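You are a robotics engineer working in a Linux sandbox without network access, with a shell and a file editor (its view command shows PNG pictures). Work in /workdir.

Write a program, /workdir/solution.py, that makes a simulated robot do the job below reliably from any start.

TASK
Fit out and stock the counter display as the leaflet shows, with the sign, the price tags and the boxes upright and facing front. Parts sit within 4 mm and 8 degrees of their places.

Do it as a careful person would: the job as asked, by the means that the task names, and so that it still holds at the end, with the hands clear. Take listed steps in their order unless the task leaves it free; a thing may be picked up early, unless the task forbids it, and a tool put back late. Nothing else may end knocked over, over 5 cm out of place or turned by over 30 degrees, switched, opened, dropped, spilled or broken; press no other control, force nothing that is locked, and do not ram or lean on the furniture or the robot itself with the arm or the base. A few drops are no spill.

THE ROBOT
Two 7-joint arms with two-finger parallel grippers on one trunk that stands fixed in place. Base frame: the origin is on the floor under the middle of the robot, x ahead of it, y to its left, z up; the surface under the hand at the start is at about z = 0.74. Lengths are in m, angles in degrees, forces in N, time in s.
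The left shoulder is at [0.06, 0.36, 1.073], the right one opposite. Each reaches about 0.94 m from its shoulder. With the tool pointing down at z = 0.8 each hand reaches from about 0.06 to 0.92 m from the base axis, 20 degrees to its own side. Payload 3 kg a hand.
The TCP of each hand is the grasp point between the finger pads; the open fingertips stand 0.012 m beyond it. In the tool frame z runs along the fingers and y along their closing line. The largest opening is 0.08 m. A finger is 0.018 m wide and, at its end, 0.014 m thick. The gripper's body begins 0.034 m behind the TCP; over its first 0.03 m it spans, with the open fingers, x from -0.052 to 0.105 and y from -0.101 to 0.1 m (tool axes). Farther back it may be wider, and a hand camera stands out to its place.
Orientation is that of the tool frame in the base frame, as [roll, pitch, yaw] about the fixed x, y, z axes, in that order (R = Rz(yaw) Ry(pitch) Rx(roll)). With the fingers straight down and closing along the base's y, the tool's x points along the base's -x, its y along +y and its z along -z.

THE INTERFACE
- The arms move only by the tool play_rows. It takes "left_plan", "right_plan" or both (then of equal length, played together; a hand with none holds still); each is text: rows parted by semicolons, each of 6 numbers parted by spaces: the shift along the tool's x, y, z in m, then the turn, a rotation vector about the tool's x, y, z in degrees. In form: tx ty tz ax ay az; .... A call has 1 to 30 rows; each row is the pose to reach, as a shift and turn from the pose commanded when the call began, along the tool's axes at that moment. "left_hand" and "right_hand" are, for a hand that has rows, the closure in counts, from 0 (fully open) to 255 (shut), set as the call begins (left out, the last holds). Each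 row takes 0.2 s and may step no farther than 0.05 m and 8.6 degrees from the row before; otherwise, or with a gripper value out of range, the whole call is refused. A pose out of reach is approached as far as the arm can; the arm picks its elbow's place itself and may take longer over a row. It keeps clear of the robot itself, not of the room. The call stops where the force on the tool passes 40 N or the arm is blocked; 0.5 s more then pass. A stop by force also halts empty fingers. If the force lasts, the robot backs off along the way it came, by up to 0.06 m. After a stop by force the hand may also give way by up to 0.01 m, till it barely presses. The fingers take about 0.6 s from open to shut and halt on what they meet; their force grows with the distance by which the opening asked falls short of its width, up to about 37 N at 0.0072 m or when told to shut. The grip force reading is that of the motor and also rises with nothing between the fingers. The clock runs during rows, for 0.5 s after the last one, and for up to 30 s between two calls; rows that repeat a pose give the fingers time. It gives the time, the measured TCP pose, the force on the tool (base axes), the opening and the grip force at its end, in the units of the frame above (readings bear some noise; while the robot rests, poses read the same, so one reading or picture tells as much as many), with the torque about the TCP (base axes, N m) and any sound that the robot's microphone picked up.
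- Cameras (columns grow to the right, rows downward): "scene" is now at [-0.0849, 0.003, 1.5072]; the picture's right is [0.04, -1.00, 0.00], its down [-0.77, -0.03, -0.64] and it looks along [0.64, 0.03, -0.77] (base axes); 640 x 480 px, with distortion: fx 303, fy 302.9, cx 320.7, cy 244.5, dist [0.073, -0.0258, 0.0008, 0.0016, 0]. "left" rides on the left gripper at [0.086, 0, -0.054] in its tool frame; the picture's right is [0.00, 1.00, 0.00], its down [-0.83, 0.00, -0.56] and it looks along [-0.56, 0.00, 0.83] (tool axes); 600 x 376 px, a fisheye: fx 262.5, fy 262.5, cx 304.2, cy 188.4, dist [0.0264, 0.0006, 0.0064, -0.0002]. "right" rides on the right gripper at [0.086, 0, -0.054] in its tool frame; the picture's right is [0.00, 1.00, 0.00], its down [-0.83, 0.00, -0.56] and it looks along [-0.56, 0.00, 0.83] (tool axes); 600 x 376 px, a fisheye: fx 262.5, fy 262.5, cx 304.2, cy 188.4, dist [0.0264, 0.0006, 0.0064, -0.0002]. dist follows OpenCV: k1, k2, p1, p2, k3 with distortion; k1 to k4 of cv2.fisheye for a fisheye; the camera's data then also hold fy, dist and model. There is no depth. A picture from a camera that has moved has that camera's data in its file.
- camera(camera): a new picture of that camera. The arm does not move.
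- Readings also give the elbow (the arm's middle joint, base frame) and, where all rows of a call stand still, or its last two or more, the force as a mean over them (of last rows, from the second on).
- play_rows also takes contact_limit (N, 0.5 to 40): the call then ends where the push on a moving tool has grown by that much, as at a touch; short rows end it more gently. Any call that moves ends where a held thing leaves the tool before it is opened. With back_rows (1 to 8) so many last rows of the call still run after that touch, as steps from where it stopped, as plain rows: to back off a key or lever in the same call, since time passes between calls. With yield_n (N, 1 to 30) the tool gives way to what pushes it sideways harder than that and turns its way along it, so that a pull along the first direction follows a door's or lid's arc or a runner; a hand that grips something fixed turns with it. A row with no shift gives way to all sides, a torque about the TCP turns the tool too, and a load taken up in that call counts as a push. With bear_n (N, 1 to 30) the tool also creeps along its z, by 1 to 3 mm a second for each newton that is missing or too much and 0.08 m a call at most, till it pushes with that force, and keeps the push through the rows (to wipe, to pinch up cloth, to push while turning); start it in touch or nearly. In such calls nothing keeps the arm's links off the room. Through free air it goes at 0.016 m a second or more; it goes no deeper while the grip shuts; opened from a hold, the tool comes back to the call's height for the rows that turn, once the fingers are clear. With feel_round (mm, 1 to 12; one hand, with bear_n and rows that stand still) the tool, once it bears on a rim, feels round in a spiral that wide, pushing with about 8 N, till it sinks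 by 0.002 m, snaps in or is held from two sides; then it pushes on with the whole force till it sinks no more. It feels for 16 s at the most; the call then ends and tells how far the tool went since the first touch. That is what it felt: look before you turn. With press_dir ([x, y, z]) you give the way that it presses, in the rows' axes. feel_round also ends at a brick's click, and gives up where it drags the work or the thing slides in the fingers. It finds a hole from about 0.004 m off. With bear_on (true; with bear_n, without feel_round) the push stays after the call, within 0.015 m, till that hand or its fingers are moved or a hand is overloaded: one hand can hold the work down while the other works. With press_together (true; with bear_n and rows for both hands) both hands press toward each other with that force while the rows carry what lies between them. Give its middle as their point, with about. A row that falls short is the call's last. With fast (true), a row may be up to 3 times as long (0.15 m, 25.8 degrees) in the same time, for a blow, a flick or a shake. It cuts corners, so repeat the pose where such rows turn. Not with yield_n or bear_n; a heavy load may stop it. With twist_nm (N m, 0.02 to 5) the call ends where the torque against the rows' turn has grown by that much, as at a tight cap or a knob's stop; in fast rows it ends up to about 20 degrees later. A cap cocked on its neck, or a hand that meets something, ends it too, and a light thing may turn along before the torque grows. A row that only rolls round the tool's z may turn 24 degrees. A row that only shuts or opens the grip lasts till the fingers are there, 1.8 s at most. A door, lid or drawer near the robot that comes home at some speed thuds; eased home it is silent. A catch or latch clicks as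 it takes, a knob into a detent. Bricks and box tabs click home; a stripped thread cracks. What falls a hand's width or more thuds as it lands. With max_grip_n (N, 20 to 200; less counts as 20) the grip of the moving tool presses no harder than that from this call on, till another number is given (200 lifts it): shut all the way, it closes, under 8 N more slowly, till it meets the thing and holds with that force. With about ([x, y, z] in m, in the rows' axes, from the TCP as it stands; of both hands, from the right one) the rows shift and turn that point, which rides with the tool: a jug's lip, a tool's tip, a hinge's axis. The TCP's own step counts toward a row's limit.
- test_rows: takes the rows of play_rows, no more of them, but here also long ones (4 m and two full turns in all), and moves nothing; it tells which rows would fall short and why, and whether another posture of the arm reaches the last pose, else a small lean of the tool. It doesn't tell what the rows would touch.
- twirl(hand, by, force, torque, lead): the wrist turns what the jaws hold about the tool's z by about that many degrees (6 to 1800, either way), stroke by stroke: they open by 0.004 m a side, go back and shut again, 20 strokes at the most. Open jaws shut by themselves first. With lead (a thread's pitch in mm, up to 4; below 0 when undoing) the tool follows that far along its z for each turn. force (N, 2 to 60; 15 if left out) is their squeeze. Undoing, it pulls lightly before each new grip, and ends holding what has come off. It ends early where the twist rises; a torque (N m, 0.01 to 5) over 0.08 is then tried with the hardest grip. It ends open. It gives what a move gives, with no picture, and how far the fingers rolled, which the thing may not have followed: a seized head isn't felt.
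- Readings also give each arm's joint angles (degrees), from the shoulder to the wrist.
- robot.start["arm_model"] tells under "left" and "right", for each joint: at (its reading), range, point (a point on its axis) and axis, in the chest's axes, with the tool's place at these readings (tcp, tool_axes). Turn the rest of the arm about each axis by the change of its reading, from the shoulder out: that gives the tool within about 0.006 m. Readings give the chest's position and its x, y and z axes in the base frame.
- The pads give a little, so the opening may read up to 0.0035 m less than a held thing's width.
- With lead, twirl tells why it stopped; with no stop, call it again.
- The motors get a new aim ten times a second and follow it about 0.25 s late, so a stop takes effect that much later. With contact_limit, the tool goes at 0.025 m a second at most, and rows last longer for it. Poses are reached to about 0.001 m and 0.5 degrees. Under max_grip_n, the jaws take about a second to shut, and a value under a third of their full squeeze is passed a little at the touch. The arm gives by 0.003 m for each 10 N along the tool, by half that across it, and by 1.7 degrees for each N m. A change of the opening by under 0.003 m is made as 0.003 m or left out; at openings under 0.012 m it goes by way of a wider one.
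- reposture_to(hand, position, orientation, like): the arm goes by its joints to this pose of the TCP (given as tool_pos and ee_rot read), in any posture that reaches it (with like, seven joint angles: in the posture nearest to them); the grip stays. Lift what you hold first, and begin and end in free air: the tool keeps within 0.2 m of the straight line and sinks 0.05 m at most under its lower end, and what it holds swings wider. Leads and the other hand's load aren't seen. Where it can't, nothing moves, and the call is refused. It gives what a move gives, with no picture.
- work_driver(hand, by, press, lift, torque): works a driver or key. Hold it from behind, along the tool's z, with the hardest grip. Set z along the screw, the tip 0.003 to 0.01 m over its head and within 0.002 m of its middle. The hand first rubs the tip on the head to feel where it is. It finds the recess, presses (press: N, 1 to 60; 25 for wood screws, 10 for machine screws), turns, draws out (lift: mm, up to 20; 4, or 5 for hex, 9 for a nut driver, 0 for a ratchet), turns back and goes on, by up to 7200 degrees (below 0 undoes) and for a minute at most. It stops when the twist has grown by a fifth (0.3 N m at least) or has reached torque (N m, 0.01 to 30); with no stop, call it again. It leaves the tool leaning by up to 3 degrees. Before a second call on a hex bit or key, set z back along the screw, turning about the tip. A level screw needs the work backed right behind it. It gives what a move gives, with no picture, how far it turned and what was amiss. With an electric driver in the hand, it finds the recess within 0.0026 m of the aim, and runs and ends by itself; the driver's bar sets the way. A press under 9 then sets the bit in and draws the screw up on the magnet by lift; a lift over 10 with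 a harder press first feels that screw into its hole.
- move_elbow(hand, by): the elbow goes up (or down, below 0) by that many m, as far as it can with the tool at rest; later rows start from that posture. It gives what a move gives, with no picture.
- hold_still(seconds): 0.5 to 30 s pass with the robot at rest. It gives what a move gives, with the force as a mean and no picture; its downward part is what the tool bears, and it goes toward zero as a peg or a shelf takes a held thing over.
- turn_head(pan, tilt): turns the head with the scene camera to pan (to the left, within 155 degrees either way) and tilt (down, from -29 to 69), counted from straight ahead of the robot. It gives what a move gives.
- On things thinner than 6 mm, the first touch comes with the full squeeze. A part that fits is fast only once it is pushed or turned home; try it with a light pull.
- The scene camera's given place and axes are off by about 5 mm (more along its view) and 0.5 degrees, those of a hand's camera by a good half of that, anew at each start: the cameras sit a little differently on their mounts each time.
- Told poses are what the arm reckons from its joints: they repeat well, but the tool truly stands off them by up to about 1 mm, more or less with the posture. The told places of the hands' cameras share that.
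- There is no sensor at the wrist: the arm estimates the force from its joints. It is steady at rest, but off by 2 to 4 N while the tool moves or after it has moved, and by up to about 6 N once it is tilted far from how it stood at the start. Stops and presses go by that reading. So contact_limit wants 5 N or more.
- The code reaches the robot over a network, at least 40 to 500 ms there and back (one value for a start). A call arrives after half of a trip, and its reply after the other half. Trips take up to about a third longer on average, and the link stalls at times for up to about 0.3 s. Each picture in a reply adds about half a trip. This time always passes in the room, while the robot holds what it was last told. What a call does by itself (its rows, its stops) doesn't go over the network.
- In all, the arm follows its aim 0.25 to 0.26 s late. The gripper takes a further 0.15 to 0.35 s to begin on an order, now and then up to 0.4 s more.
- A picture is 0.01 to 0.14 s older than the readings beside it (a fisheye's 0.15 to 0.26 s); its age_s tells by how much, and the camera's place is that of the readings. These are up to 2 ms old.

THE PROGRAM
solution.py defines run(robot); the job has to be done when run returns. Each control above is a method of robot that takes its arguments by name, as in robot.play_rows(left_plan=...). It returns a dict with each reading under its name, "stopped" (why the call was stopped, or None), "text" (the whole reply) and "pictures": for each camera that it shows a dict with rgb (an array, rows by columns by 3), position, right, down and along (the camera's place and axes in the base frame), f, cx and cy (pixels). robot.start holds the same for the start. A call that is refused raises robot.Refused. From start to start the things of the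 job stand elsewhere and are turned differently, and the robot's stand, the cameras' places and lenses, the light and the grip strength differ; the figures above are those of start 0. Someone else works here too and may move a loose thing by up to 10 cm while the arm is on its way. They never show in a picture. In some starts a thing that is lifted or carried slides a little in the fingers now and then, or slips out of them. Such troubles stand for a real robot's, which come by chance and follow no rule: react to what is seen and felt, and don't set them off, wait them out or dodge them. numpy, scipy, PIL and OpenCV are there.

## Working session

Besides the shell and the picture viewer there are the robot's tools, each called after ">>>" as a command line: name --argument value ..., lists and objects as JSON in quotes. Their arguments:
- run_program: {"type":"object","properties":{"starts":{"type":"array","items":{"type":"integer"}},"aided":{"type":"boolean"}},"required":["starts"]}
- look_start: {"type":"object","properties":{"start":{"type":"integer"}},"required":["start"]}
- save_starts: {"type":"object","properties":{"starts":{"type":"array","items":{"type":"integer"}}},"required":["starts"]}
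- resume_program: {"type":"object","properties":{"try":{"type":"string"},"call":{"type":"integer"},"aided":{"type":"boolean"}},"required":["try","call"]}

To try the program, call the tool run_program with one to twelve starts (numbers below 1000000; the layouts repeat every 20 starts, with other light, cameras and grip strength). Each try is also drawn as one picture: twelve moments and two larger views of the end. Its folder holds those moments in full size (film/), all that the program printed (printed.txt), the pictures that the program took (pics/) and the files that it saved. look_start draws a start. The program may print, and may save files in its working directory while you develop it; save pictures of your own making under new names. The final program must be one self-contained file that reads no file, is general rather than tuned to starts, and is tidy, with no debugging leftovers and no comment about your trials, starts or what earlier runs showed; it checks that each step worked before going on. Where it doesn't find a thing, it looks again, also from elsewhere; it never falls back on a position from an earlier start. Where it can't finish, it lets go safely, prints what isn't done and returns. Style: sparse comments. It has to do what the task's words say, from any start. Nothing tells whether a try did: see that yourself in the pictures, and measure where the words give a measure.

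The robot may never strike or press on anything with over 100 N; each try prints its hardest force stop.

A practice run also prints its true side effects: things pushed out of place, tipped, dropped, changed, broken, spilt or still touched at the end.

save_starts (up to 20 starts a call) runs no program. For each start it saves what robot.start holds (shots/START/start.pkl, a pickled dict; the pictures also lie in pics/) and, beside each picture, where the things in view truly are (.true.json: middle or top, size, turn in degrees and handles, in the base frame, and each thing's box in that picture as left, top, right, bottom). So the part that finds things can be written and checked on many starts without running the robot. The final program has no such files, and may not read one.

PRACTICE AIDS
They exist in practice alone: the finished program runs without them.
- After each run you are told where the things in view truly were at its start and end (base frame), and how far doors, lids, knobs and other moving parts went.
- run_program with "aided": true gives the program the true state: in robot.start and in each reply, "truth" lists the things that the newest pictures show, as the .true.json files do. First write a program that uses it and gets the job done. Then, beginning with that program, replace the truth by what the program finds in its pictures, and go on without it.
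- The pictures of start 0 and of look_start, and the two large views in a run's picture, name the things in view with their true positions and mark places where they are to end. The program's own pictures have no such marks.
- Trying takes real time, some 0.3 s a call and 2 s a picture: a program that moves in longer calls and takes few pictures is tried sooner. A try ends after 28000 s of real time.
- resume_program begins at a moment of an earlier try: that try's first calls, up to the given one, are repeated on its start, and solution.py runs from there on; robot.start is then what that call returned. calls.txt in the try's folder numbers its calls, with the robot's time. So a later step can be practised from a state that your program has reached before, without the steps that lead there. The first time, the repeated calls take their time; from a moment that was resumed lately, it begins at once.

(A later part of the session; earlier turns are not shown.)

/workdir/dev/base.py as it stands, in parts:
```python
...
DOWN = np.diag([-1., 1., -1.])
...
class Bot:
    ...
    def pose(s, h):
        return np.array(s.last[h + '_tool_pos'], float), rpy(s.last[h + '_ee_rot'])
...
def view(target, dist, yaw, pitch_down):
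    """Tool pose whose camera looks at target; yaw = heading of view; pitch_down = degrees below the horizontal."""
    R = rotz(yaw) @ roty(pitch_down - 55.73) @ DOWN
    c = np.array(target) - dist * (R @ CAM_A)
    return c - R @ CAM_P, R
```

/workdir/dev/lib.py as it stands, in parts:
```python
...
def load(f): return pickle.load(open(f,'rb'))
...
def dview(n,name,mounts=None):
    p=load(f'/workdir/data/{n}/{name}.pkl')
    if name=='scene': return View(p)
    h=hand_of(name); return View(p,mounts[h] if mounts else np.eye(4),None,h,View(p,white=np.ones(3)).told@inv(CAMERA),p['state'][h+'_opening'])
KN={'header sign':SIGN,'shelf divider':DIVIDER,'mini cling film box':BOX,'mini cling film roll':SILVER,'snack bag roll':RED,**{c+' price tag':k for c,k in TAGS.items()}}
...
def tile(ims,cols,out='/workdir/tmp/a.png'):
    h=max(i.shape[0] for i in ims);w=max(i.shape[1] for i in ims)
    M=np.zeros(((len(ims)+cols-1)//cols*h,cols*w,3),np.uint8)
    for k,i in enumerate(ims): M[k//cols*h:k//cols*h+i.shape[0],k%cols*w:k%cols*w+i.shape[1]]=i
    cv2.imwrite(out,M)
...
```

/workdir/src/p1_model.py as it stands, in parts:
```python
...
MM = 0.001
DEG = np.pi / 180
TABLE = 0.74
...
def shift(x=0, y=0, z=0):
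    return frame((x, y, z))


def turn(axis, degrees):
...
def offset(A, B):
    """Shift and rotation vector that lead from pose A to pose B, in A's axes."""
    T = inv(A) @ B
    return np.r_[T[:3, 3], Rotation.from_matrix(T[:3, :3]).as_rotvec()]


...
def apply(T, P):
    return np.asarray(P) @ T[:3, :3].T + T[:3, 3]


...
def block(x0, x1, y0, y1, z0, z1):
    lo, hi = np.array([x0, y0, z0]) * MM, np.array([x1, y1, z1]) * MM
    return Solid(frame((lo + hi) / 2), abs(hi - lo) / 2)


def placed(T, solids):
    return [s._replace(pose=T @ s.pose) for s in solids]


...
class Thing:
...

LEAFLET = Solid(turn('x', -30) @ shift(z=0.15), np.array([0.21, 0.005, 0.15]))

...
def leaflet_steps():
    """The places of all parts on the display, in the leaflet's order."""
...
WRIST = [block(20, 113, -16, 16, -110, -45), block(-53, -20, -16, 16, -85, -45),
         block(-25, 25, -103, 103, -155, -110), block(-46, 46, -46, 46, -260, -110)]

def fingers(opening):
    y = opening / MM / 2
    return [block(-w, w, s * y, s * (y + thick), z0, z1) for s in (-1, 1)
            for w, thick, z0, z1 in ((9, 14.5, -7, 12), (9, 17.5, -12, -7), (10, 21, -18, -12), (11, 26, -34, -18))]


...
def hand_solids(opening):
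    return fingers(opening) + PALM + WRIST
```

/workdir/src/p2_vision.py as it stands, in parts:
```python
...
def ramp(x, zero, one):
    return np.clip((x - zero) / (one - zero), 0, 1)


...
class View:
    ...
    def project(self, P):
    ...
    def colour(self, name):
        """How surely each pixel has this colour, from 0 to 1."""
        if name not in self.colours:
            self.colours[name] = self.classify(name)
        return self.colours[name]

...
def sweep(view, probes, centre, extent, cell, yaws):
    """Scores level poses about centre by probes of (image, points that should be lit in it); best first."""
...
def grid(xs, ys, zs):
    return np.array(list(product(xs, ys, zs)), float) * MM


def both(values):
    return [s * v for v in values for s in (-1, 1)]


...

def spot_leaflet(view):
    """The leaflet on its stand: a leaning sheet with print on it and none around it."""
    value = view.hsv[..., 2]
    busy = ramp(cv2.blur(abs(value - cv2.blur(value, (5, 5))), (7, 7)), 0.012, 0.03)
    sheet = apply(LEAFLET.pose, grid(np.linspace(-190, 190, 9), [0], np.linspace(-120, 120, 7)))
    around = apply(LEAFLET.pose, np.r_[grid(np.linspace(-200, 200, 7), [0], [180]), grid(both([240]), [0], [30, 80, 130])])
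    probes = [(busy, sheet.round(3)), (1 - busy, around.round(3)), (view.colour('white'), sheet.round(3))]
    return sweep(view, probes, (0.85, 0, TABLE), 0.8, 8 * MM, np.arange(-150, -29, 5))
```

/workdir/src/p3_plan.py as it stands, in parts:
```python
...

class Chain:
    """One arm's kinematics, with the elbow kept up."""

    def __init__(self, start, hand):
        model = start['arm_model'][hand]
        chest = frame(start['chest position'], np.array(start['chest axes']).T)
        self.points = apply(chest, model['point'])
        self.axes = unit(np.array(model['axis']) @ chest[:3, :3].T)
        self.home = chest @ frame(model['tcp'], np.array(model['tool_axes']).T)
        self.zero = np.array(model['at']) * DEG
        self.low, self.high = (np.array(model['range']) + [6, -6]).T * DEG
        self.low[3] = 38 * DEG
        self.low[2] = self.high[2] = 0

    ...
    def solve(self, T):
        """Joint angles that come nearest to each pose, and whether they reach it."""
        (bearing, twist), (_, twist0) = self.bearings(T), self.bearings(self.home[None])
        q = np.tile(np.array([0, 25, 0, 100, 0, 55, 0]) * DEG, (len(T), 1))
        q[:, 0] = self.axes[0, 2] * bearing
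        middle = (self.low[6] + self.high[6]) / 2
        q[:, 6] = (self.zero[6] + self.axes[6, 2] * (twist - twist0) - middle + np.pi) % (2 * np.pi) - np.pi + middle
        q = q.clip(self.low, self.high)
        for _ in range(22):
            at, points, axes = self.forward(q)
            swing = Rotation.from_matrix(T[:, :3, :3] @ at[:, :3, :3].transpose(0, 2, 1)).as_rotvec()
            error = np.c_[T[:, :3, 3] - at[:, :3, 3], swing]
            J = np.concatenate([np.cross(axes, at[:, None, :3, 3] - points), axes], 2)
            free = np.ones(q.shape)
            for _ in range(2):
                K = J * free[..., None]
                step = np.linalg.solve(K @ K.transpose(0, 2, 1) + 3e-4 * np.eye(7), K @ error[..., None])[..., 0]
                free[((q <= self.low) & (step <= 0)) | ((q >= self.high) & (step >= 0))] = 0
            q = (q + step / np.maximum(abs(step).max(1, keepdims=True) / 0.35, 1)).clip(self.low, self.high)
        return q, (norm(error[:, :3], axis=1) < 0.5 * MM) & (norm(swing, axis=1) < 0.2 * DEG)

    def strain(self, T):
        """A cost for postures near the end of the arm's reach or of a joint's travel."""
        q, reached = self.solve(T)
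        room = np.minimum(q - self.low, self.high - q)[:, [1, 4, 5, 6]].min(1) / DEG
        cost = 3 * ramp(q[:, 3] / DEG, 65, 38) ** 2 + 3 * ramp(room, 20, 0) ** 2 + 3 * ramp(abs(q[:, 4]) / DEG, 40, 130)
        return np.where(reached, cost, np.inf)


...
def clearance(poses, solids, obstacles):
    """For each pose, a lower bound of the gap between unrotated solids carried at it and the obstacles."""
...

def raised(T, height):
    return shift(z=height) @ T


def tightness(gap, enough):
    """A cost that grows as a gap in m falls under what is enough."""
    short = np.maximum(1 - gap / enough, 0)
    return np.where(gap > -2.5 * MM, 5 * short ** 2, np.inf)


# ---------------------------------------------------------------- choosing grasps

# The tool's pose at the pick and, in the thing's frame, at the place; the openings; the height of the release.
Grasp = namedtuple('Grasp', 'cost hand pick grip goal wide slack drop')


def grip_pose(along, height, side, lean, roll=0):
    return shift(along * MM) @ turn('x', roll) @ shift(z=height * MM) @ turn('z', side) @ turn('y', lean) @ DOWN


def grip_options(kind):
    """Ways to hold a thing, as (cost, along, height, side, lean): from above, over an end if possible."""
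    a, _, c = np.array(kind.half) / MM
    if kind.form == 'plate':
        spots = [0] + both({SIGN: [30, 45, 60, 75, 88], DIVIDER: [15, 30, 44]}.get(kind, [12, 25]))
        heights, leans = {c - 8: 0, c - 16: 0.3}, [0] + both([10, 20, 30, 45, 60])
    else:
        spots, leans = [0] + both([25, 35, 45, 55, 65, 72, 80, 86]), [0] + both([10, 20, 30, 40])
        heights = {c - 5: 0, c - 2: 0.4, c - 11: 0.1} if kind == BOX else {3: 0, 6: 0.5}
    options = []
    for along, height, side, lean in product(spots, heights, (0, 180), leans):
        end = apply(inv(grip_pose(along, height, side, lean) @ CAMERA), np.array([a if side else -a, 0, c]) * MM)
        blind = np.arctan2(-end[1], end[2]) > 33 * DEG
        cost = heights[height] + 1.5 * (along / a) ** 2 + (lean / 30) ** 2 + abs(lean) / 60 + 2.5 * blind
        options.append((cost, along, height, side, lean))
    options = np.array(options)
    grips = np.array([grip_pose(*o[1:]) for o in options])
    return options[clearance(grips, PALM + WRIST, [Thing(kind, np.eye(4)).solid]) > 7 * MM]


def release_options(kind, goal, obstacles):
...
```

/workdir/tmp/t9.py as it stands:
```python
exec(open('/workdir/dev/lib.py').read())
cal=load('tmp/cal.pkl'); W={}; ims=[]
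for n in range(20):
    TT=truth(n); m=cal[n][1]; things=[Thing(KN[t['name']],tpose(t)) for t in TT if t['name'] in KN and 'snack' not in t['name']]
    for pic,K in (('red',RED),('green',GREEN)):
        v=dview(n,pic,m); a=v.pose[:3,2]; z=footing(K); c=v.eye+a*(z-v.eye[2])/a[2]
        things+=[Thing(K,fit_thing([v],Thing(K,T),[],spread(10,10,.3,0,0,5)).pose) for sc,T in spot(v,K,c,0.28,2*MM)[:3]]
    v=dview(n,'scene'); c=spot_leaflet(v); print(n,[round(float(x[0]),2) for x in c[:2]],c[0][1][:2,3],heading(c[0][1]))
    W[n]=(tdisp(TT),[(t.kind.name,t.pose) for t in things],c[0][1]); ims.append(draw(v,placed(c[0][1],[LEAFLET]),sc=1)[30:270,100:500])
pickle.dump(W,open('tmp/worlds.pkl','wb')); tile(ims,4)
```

View /workdir/tmp/a.png

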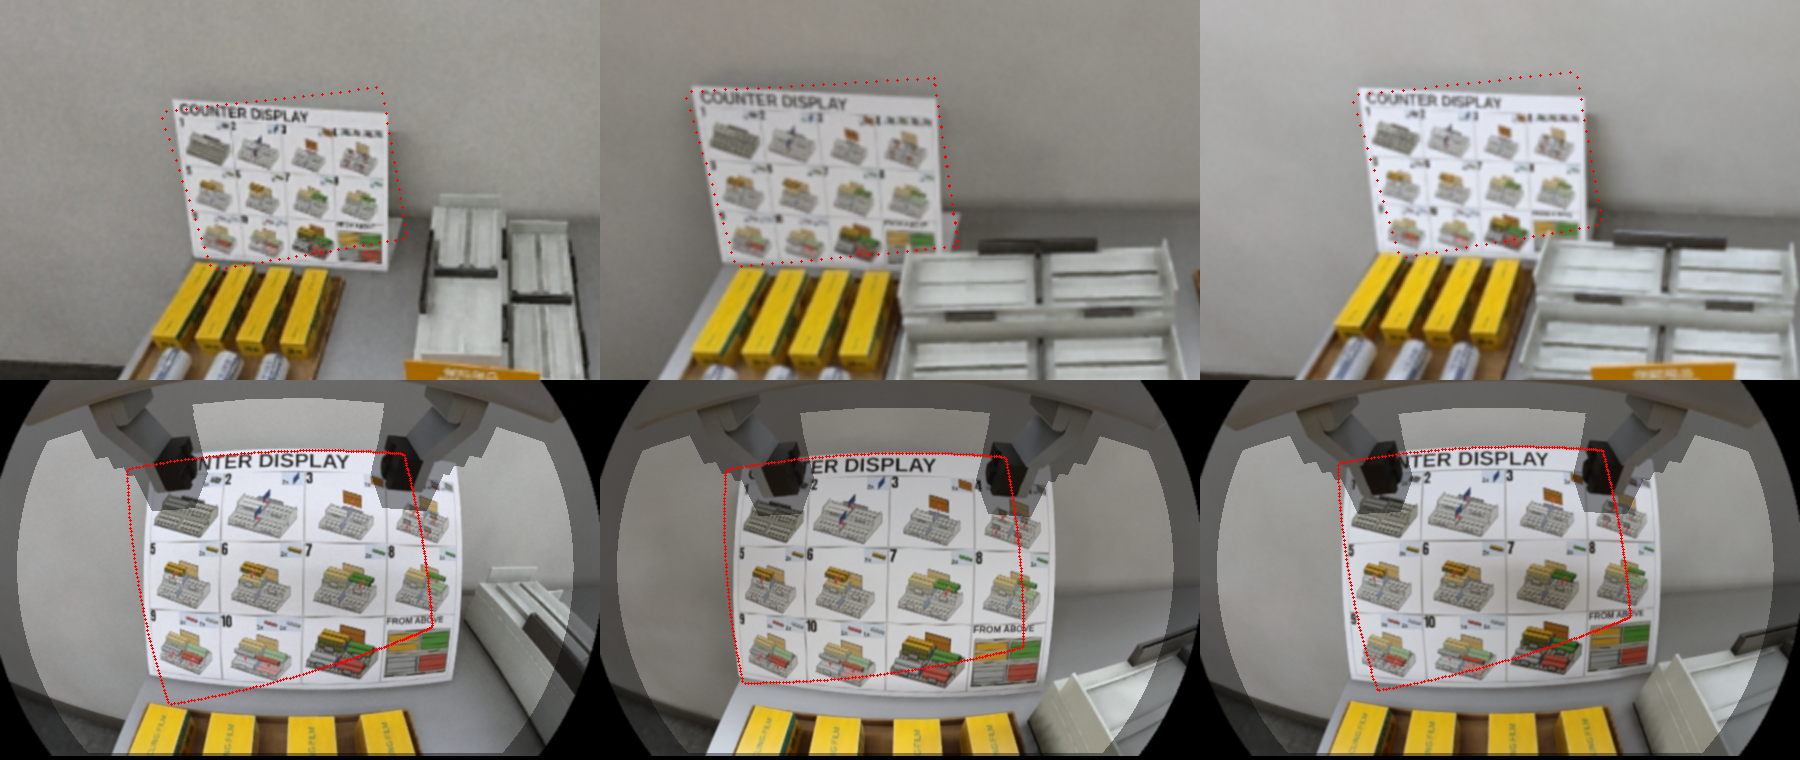

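```bash
cd /workdir && cat > tmp/t12.py <<'E'
exec(open('/workdir/dev/lib.py').read())
from scipy.optimize import least_squares
cal=load('tmp/cal.pkl'); s=dview(0,'scene'); h=dview(0,'leaflet',cal[0][1])
S=(np.array([[173,98],[388,112],[195,263],[387,269]])+[180,120])/2.; H={1:(460,85),2:(150,300),3:(452,300)}
def res(x):
    T=shift(x[0],x[1],TABLE+0.003)@turn('z',x[2])@turn('x',-x[3]); P=apply(T,[[-x[4]/2,0,x[5]],[x[4]/2,0,x[5]],[-x[4]/2,0,0],[x[4]/2,0,0]])
    return np.r_[(s.project(P)-S).ravel()*.5,np.concatenate([h.project(P[k])-[599-u,375-v] for k,(u,v) in H.items()])]
r=least_squares(res,[.82,.4,-90,30,.42,.33]); print(r.x.round(3).tolist(),abs(r.fun).max())
E
python3 tmp/t12.py
python3 - <<'E'
s=open('/workdir/src/p3_plan.py').read()
a=s.index('def raised(')
s=s[:a]+'''def raised(T, height):
    return shift(z=height) @ T


# ---------------------------------------------------------------- choosing grasps

# pick and grip: the tool's pose in the thing's frame, taking and setting down; wide and slack: the
# openings for that; release: where the thing is let go, a roll perhaps just over its seat.
Grasp = namedtuple('Grasp', 'cost hand thing pick grip release wide slack')


def grip_poses(along, height, side, lean, roll):
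    spin = Rotation.from_euler('x', roll[:, None], degrees=True).as_matrix()
    T = np.tile(np.eye(4), (len(along), 1, 1))
    T[:, :3, :3] = spin @ Rotation.from_euler('y', lean[:, None], degrees=True).as_matrix()
    T[:, :3, 3] = (spin[:, :, 2] * height[:, None] + np.outer(along, [1, 0, 0])) * MM
    return T @ turn('z', side) @ DOWN


def grasp_bounds(kind):
    """Limits in mm and degrees of: along, height, lean, roll, roll at the pick, drop, miss to the side."""
    a, _, c = np.array(kind.half) / MM
    if kind.form == 'roll':
        return np.array([[13 - a, a - 13], [3, 6], [-45, 45], [-45, 45], [-35, 35], [0, 11], [-9, 9]])
    height = [c - 16, c - 8] if kind.form == 'plate' else [c - 9, c - 3]
    return np.array([[11 - a, a - 11], height, [-60, 60], [0, 0], [0, 0], [0, 0], [0, 0]])


def lift_height(kind):
    """How far a thing must rise to be clear of its holder or cradle."""
    return (42 if kind == SIGN else 27) * MM


def tightness(gap, enough, least):
    """A cost that grows as a gap falls under enough mm, and rules it out under least."""
    gap = gap / MM
    return 4 * np.maximum((enough - gap) / (enough - least), 0) ** 1.5 + RULED_OUT * (gap < least)


def best_opening(tools, openings, obstacles, enough):
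    """Of the openings, widest first, the one that leaves the fingers most room, with its cost."""
    costs = np.array([tightness(clearance(tools, fingers(w), obstacles), enough, -1) + 0.3 * k
                      for k, w in enumerate(openings)])
    return costs.min(0), openings[costs.argmin(0)]


def place_costs(chain, kind, goal, side, X, obstacles):
    along, height, lean, roll, _, drop, miss = X.T
    a, width, c = kind.half[0], 2 * kind.half[1], kind.half[2]
    grips = grip_poses(along, height, side, lean, roll)
    release = np.tile(goal, (len(X), 1, 1))
    release[:, :3, 3] += (np.outer(drop, [0, 0, 1]) + np.outer(miss, goal[:3, 1])) * MM
    tools, bare = release @ grips, grip_poses(along, height, side, lean, 0 * roll)
    end = inv(bare @ CAMERA) @ [a if side else -a, 0, c, 1]
    cost = 2 * (along * MM / a) ** 2 + (lean / 30) ** 2 + abs(lean) / 30 + (roll / 40) ** 2 + abs(roll) / 80
    cost += drop / 8 + abs(miss) / 8 + RULED_OUT * (abs(miss) > drop) + 0.1 * abs(height - grasp_bounds(kind)[1].mean())
    cost += 2.5 * ramp(np.arctan2(-end[:, 1], end[:, 2]) / DEG, 20, 36)
    cost += tightness(clearance(bare, PALM + WRIST, [Thing(kind, np.eye(4)).solid]), 12, 6)
    cost += tightness(clearance(tools, PALM + WRIST, obstacles), 14, 2.5)
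    slacks = width + np.array([14, 9] if kind.form == 'plate' else [10, 6, 2.5]) * MM
    tight, slack = best_opening(tools, slacks, obstacles, 3)
    above = raised(tools, lift_height(kind) + 8 * MM)
    cost += tight + tightness(clearance(above, hand_solids(width), obstacles), 3, 0)
    return cost + np.maximum(chain.strain(tools), chain.strain(above)), grips, release, slack


def pick_costs(chain, thing, side, flip, X, obstacles):
    kind = thing.kind
    picks = turn('z', flip) @ grip_poses(X[:, 0], X[:, 1], side, X[:, 2], X[:, 4])
    tools = thing.pose @ picks
    wides = 2 * kind.half[1] + np.array([26, 16] if kind.form == 'plate' else [26, 16, 10, 6, 3]) * MM
    cost, wide = best_opening(tools, wides, obstacles, 6)
    cost += tightness(clearance(tools, PALM + WRIST, obstacles), 14, 2.5) + abs(X[:, 4]) / 30
    cost += 2 * norm(tools[:, :2, 3] - chain.points[0, :2], axis=1)
    return cost + np.maximum(chain.strain(tools), chain.strain(raised(tools, lift_height(kind) + 8 * MM))), picks, wide


def choose_grasp(chains, things, goal, obstacles):
    """The best way to take one of the things to goal, or None. obstacles(thing) lists all but that thing."""
    kind, rng = things[0].kind, np.random.default_rng(0)
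    low, high = grasp_bounds(kind).T
    flips = (0, 180) if kind.form == 'roll' or kind == DIVIDER else (0,)
    around = obstacles(things[0] if len(things) == 1 else None)
    seeds = []
    for (hand, chain), side in product(chains.items(), (0, 180)):
        near = [t for t in things if norm(t.pose[:3, 3] - chain.points[0]) < 1.05]
        if not near:
            continue
        X = rng.uniform(low, high, (1200 if kind.form == 'roll' else 300, len(low)))
        X[:, 2:] *= rng.choice([0, 1], X[:, 2:].shape, p=[0.35, 0.65])
        X[:, 5] = np.maximum(X[:, 5], abs(X[:, 6]))
        cost = place_costs(chain, kind, goal, side, X, around)[0]
        order = np.argsort(cost)[:40]
        for thing, flip in product(near, flips):
            total = cost[order] + pick_costs(chain, thing, side, flip, X[order], obstacles(thing))[0]
            seeds.append((total.min(), hand, side, thing, flip, X[order[np.argsort(total)[:4]]]))
    best, tried = None, set()
    for first, hand, side, thing, flip, X in sorted(seeds, key=lambda s: s[0]):
        if (hand, side) in tried or (best and first > 1.5 * best.cost + 2 and best.cost < 5):
            continue
        tried.add((hand, side))
        for size in (0.12, 0.08, 0.05, 0.03, 0.015):
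            mutants = np.repeat(X, 30, 0)
            mutants = mutants + rng.normal(size=mutants.shape) * (rng.random(mutants.shape) < 0.5) * size * (high - low)
            X = np.r_[X, mutants.clip(low, high)]
            cost, grips, release, slack = place_costs(chains[hand], kind, goal, side, X, around)
            more, picks, wide = pick_costs(chains[hand], thing, side, flip, X, obstacles(thing))
            order = np.argsort(cost + more)
            X, k = X[order[:4]], order[0]
        if cost[k] + more[k] < (best.cost if best else RULED_OUT):
            best = Grasp(cost[k] + more[k], hand, thing, picks[k], grips[k], release[k], wide[k], slack[k])
    return best

'''
s=s.replace("class Chain:","RULED_OUT = 40\n\n\nclass Chain:")
s=s.replace('''and whether they reach it."""''','''and by how much they miss it."""''')
s=s.replace("return q, (norm(error[:, :3], axis=1) < 0.5 * MM) & (norm(swing, axis=1) < 0.2 * DEG)","return q, norm(error * [1, 1, 1, 0.2, 0.2, 0.2], axis=1)")
s=s.replace("q, reached = self.solve(T)","q, miss = self.solve(T)").replace("        return np.where(reached, cost, np.inf)\n","        return cost + ramp(q[:, 3] / DEG, 150, 168) + (miss > 0.7 * MM) * (RULED_OUT + 300 * miss)\n")
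s=s.replace("for _ in range(22)","for _ in range(16)")
open('/workdir/src/p3_plan.py','w').write(s)
E
cat > tmp/t11.py <<'E'
exec(open('/workdir/dev/lib.py').read())
W=load('tmp/worlds.pkl'); KK={k.name:k for k in KN.values()}; KK[GREEN.name]=GREEN
thr=float(sys.argv[1])
for n in map(int,sys.argv[2:]):
    D,th,L=W[n]; things=[Thing(KK[k],T) for k,T in th]; st=load(f'data/{n}/start.pkl'); chains={h:Chain(st,h) for h in('left','right')}; done=[]
    T0=time.time(); steps=leaflet_steps()
    others=lambda x:placed(D,DISPLAY)+[t.solid for t in things+done if t is not x]+[block(0,2000,-1000,1000,700,748)]
    def show(name,g):
        t=g.thing; z=g.grip[:3,2]; tool=g.release@g.grip; o=others(t); q=chains[g.hand].solve(np.array([t.pose@g.pick,tool]))[0]/DEG; r=offset(goal,g.release)/MM
        if g.cost>thr: print('%2d %-18s %s c%4.1f s%3.0f cam%+d ln%3.0f rl%3.0f dr%2.0f,%2.0f sl%4.1f f%4.1f b%4.1f elb %3.0f %3.0f j7 %4.0f %4.0f'%(n,name,g.hand[0],g.cost,g.grip[0,3]/MM,np.sign(g.grip[0,0]),np.arcsin(z[0])/DEG,np.arctan2(z[1],-z[2])/DEG,r[2],r[1],g.slack/MM,clearance(tool[None],fingers(g.slack),o)[0]/MM,clearance(tool[None],PALM+WRIST,o)[0]/MM,*q[:,3],*q[:,6]))
    for pl in steps:
        mine=[t for t in things if t.kind==pl.kind]; goal=D@pl.pose
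        g=choose_grasp(chains,mine,goal,others); t=g.thing if g else mine[0]
        if g: show(pl.name,g)
        if not g or g.cost>14:
            goal=D@[p for p in steps if p.name=='silver roll, front'][0].pose
            g=choose_grasp(chains,mine,goal,others)
            if g and pl.kind.form=='roll':
                show('  stage',g); t=g.thing; t.pose=goal; goal=D@pl.pose; g=choose_grasp(chains,[t],goal,others)
            if g: show(pl.name,g)
            else: print(n,pl.name,'NONE')
        things.remove(t); done.append(Thing(t.kind,D@pl.pose))
    print(n,'time %.0f'%(time.time()-T0))
E
export OMP_NUM_THREADS=1; python3 tmp/t11.py 4.5 13 > tmp/o1 & python3 tmp/t11.py 6 7 > tmp/o2; wait; cat tmp/o1 tmp/o2
```

```text
[0.797, 0.427, -90.46, 27.525, 0.421, 0.297] 1.358345843270115
13 box, front         l c 4.8 s-32 cam-1 ln  0 rl  0 dr 0, 0 sl47.5 f 0.3 b13.8 elb 127 116 j7   -7  -70
13 box, top front     l c 5.3 s-84 cam-1 ln  0 rl  0 dr 0, 0 sl47.5 f 0.3 b28.0 elb 138 119 j7    3  -75
13 red roll, back     l c 5.7 s 69 cam+1 ln -2 rl 28 dr 8,-6 sl56.0 f 3.1 b12.9 elb  66  96 j7   72 -177
13 silver roll, back  r c 7.9 s-77 cam-1 ln -0 rl 36 dr10,-4 sl56.0 f 2.6 b 9.2 elb  72  86 j7   65 -171
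13 time 52
7 green roll, back NONE
 7 green roll, front  l c 9.8 s-61 cam+1 ln  1 rl  3 dr 8,-7 sl56.0 f 3.5 b10.4 elb  45  71 j7 -136 -161
 7 green roll, top    l c10.0 s 59 cam+1 ln 17 rl -2 dr 1,-0 sl56.0 f 3.0 b11.2 elb  95  38 j7   32 -167
 7 red roll, back     l c10.7 s-87 cam-1 ln  1 rl 22 dr 8,-7 sl56.0 f 3.3 b 3.0 elb 101  46 j7   64   35
 7 silver roll, back  l c 6.5 s-67 cam-1 ln  0 rl 34 dr11,-9 sl56.0 f 4.9 b10.6 elb 154 102 j7  -55   57
7 time 80
```

```bash
cd /workdir && python3 - <<'E'
s=open('src/p1_model.py').read()
s=s.replace("block(-25, 25, -103, 103, -155, -110), block(-46, 46, -46, 46, -260, -110)]","block(-26, 26, -103, 103, -155, -110), block(-26, 26, -46, 46, -260, -110),\n         block(-38, 38, -37, 37, -260, -110), block(-46, 46, -26, 26, -260, -110)]")
s=s.replace("turn('x', -30) @ shift(z=0.15)","turn('x', -27.5) @ shift(z=0.15)")
open('src/p1_model.py','w').write(s)
s=open('src/p3_plan.py').read()
s=s.replace("self.low[3] = 38 * DEG","self.low[3] = 36 * DEG").replace("65, 38) ** 2","65, 36) ** 2")
open('src/p3_plan.py','w').write(s)
s=open('src/p2_vision.py').read()
a=s.index('def spot_leaflet')
s=s[:a]+'''def spot_leaflet(view):
    """The leaflet on its stand: a leaning printed sheet, brighter than what lies behind it."""
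    value = view.hsv[..., 2]
    busy = ramp(cv2.blur(abs(value - cv2.blur(value, (3, 3))), (5, 5)), 0.006, 0.016)
    paper = ramp(cv2.dilate(value, np.ones((3, 3))), 0.75, 0.95) * view.colour('white')
    sheet = grid(np.linspace(-190, 190, 9), [0], np.linspace(-120, 120, 7))
    rim, around = (np.r_[grid(np.linspace(-200, 200, 9), [0], [149 + k]), grid(both([210 + k]), [0], [0, 60, 120])]
                   for k in (-10, 22))
    probes = [(image, apply(LEAFLET.pose, P).round(3)) for image, P in ((busy, sheet), (paper, rim), (1 - busy, around))]
    return sweep(view, probes, (0.85, 0, TABLE), 0.8, 6 * MM, np.arange(-135, -44, 3))

'''
open('src/p2_vision.py','w').write(s)
E
export OMP_NUM_THREADS=1; python3 tmp/t9.py | awk '{printf "%s | ", $0}'; echo; (python3 tmp/t11.py 7 0 8 14 > tmp/o1 & python3 tmp/t11.py 7 7 19 3 > tmp/o2; wait; cat tmp/o1 tmp/o2)
```

```text
0 [0.93, 0.83] [0.82 0.44] -90.0 | 1 [0.88, 0.71] [0.81 0.44] -90.0 | 2 [0.93, 0.84] [0.79 0.57] -90.0 | 3 [0.85, 0.78] [0.85 0.48] -90.0 | 4 [0.94, 0.79] [0.79 0.48] -90.0 | 5 [0.9, 0.83] [0.83 0.49] -84.0 | 6 [0.9, 0.77] [0.81 0.5 ] -90.0 | 7 [0.93, 0.67] [0.8  0.53] -90.0 | 8 [0.9, 0.7] [0.84 0.53] -84.0 | 9 [0.91, 0.75] [0.86 0.52] -90.0 | 10 [0.86, 0.64] [0.82 0.43] -87.0 | 11 [0.9, 0.69] [0.87 0.42] -90.0 | 12 [0.91, 0.74] [0.89 0.55] -87.0 | 13 [0.73, 0.69] [0.79 0.44] -90.0 | 14 [0.85, 0.69] [0.93 0.41] -84.0 | 15 [0.91, 0.81] [0.83 0.53] -87.0 | 16 [0.87, 0.69] [0.87 0.46] -90.0 | 17 [0.8, 0.69] [0.83 0.43] -84.0 | 18 [0.9, 0.76] [0.81 0.58] -90.0 | 19 [0.91, 0.83] [0.91 0.43] -87.0 | 
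 0 green roll, back   l c 9.4 s 67 cam+1 ln 11 rl-29 dr 7, 0 sl56.0 f 2.4 b 9.8 elb  66  39 j7 -128 -177
 0 green roll, top    r c 8.2 s-35 cam-1 ln  0 rl 26 dr11,-9 sl56.0 f 1.4 b 6.6 elb 120  57 j7  -21   10
0 time 71
 8 green roll, back   l c14.5 s 53 cam+1 ln 16 rl  3 dr 3,-1 sl56.0 f15.1 b 4.4 elb  45  36 j7   33 -174
8 green roll, back NONE
 8 green roll, front  l c 7.4 s-59 cam+1 ln -3 rl 11 dr 9,-4 sl52.0 f 3.0 b12.8 elb  60  62 j7 -136 -164
 8 green roll, top    r c19.3 s-87 cam+1 ln  8 rl 25 dr11,-9 sl56.0 f-1.0 b 2.9 elb  89  39 j7   -5 -143
 8 green roll, top    l c 8.8 s-71 cam-1 ln -0 rl 25 dr11,-9 sl56.0 f 2.2 b 5.4 elb 117  70 j7   43   24
 8 red roll, back     r c 7.1 s-72 cam-1 ln -2 rl 23 dr11,-7 sl56.0 f 3.3 b 7.0 elb 151  59 j7 -183   17
8 time 79
14 sign               r c 7.6 s 89 cam+1 ln-33 rl  0 dr 0, 0 sl17.0 f93.4 b84.6 elb 137  47 j7 -117  -87
14 silver roll, back  l c 8.3 s-65 cam-1 ln  4 rl 33 dr 9,-9 sl56.0 f 2.9 b 8.5 elb 158 130 j7   -8  -92
14 time 60
 7 green roll, back   l c12.8 s 61 cam+1 ln 18 rl  0 dr 0,-0 sl56.0 f14.6 b 3.0 elb  95  41 j7   33 -168
 7 green roll, front  l c 9.6 s-61 cam+1 ln  1 rl  3 dr 8,-7 sl56.0 f 3.5 b10.4 elb  45  71 j7 -136 -161
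 7 green roll, top    l c 9.8 s 58 cam+1 ln 16 rl -3 dr 2, 1 sl56.0 f 3.0 b11.3 elb  95  36 j7   33 -168
 7 red roll, back     l c10.5 s-87 cam-1 ln  1 rl 22 dr 8,-7 sl56.0 f 3.3 b 3.0 elb 101  46 j7   64   35
7 time 83
19 sign               l c11.9 s-89 cam-1 ln 49 rl  0 dr 0, 0 sl17.0 f93.6 b53.0 elb 146  39 j7 -142  -98
19 silver roll, back  l c 7.9 s-66 cam-1 ln  2 rl 33 dr10,-8 sl56.0 f 3.2 b 9.2 elb 157 129 j7    0  -96
19 time 52
 3 silver roll, back  l c10.2 s-59 cam-1 ln  2 rl 32 dr 8,-6 sl52.0 f 3.1 b 4.0 elb 162 135 j7    8  -95
3 time 53
```

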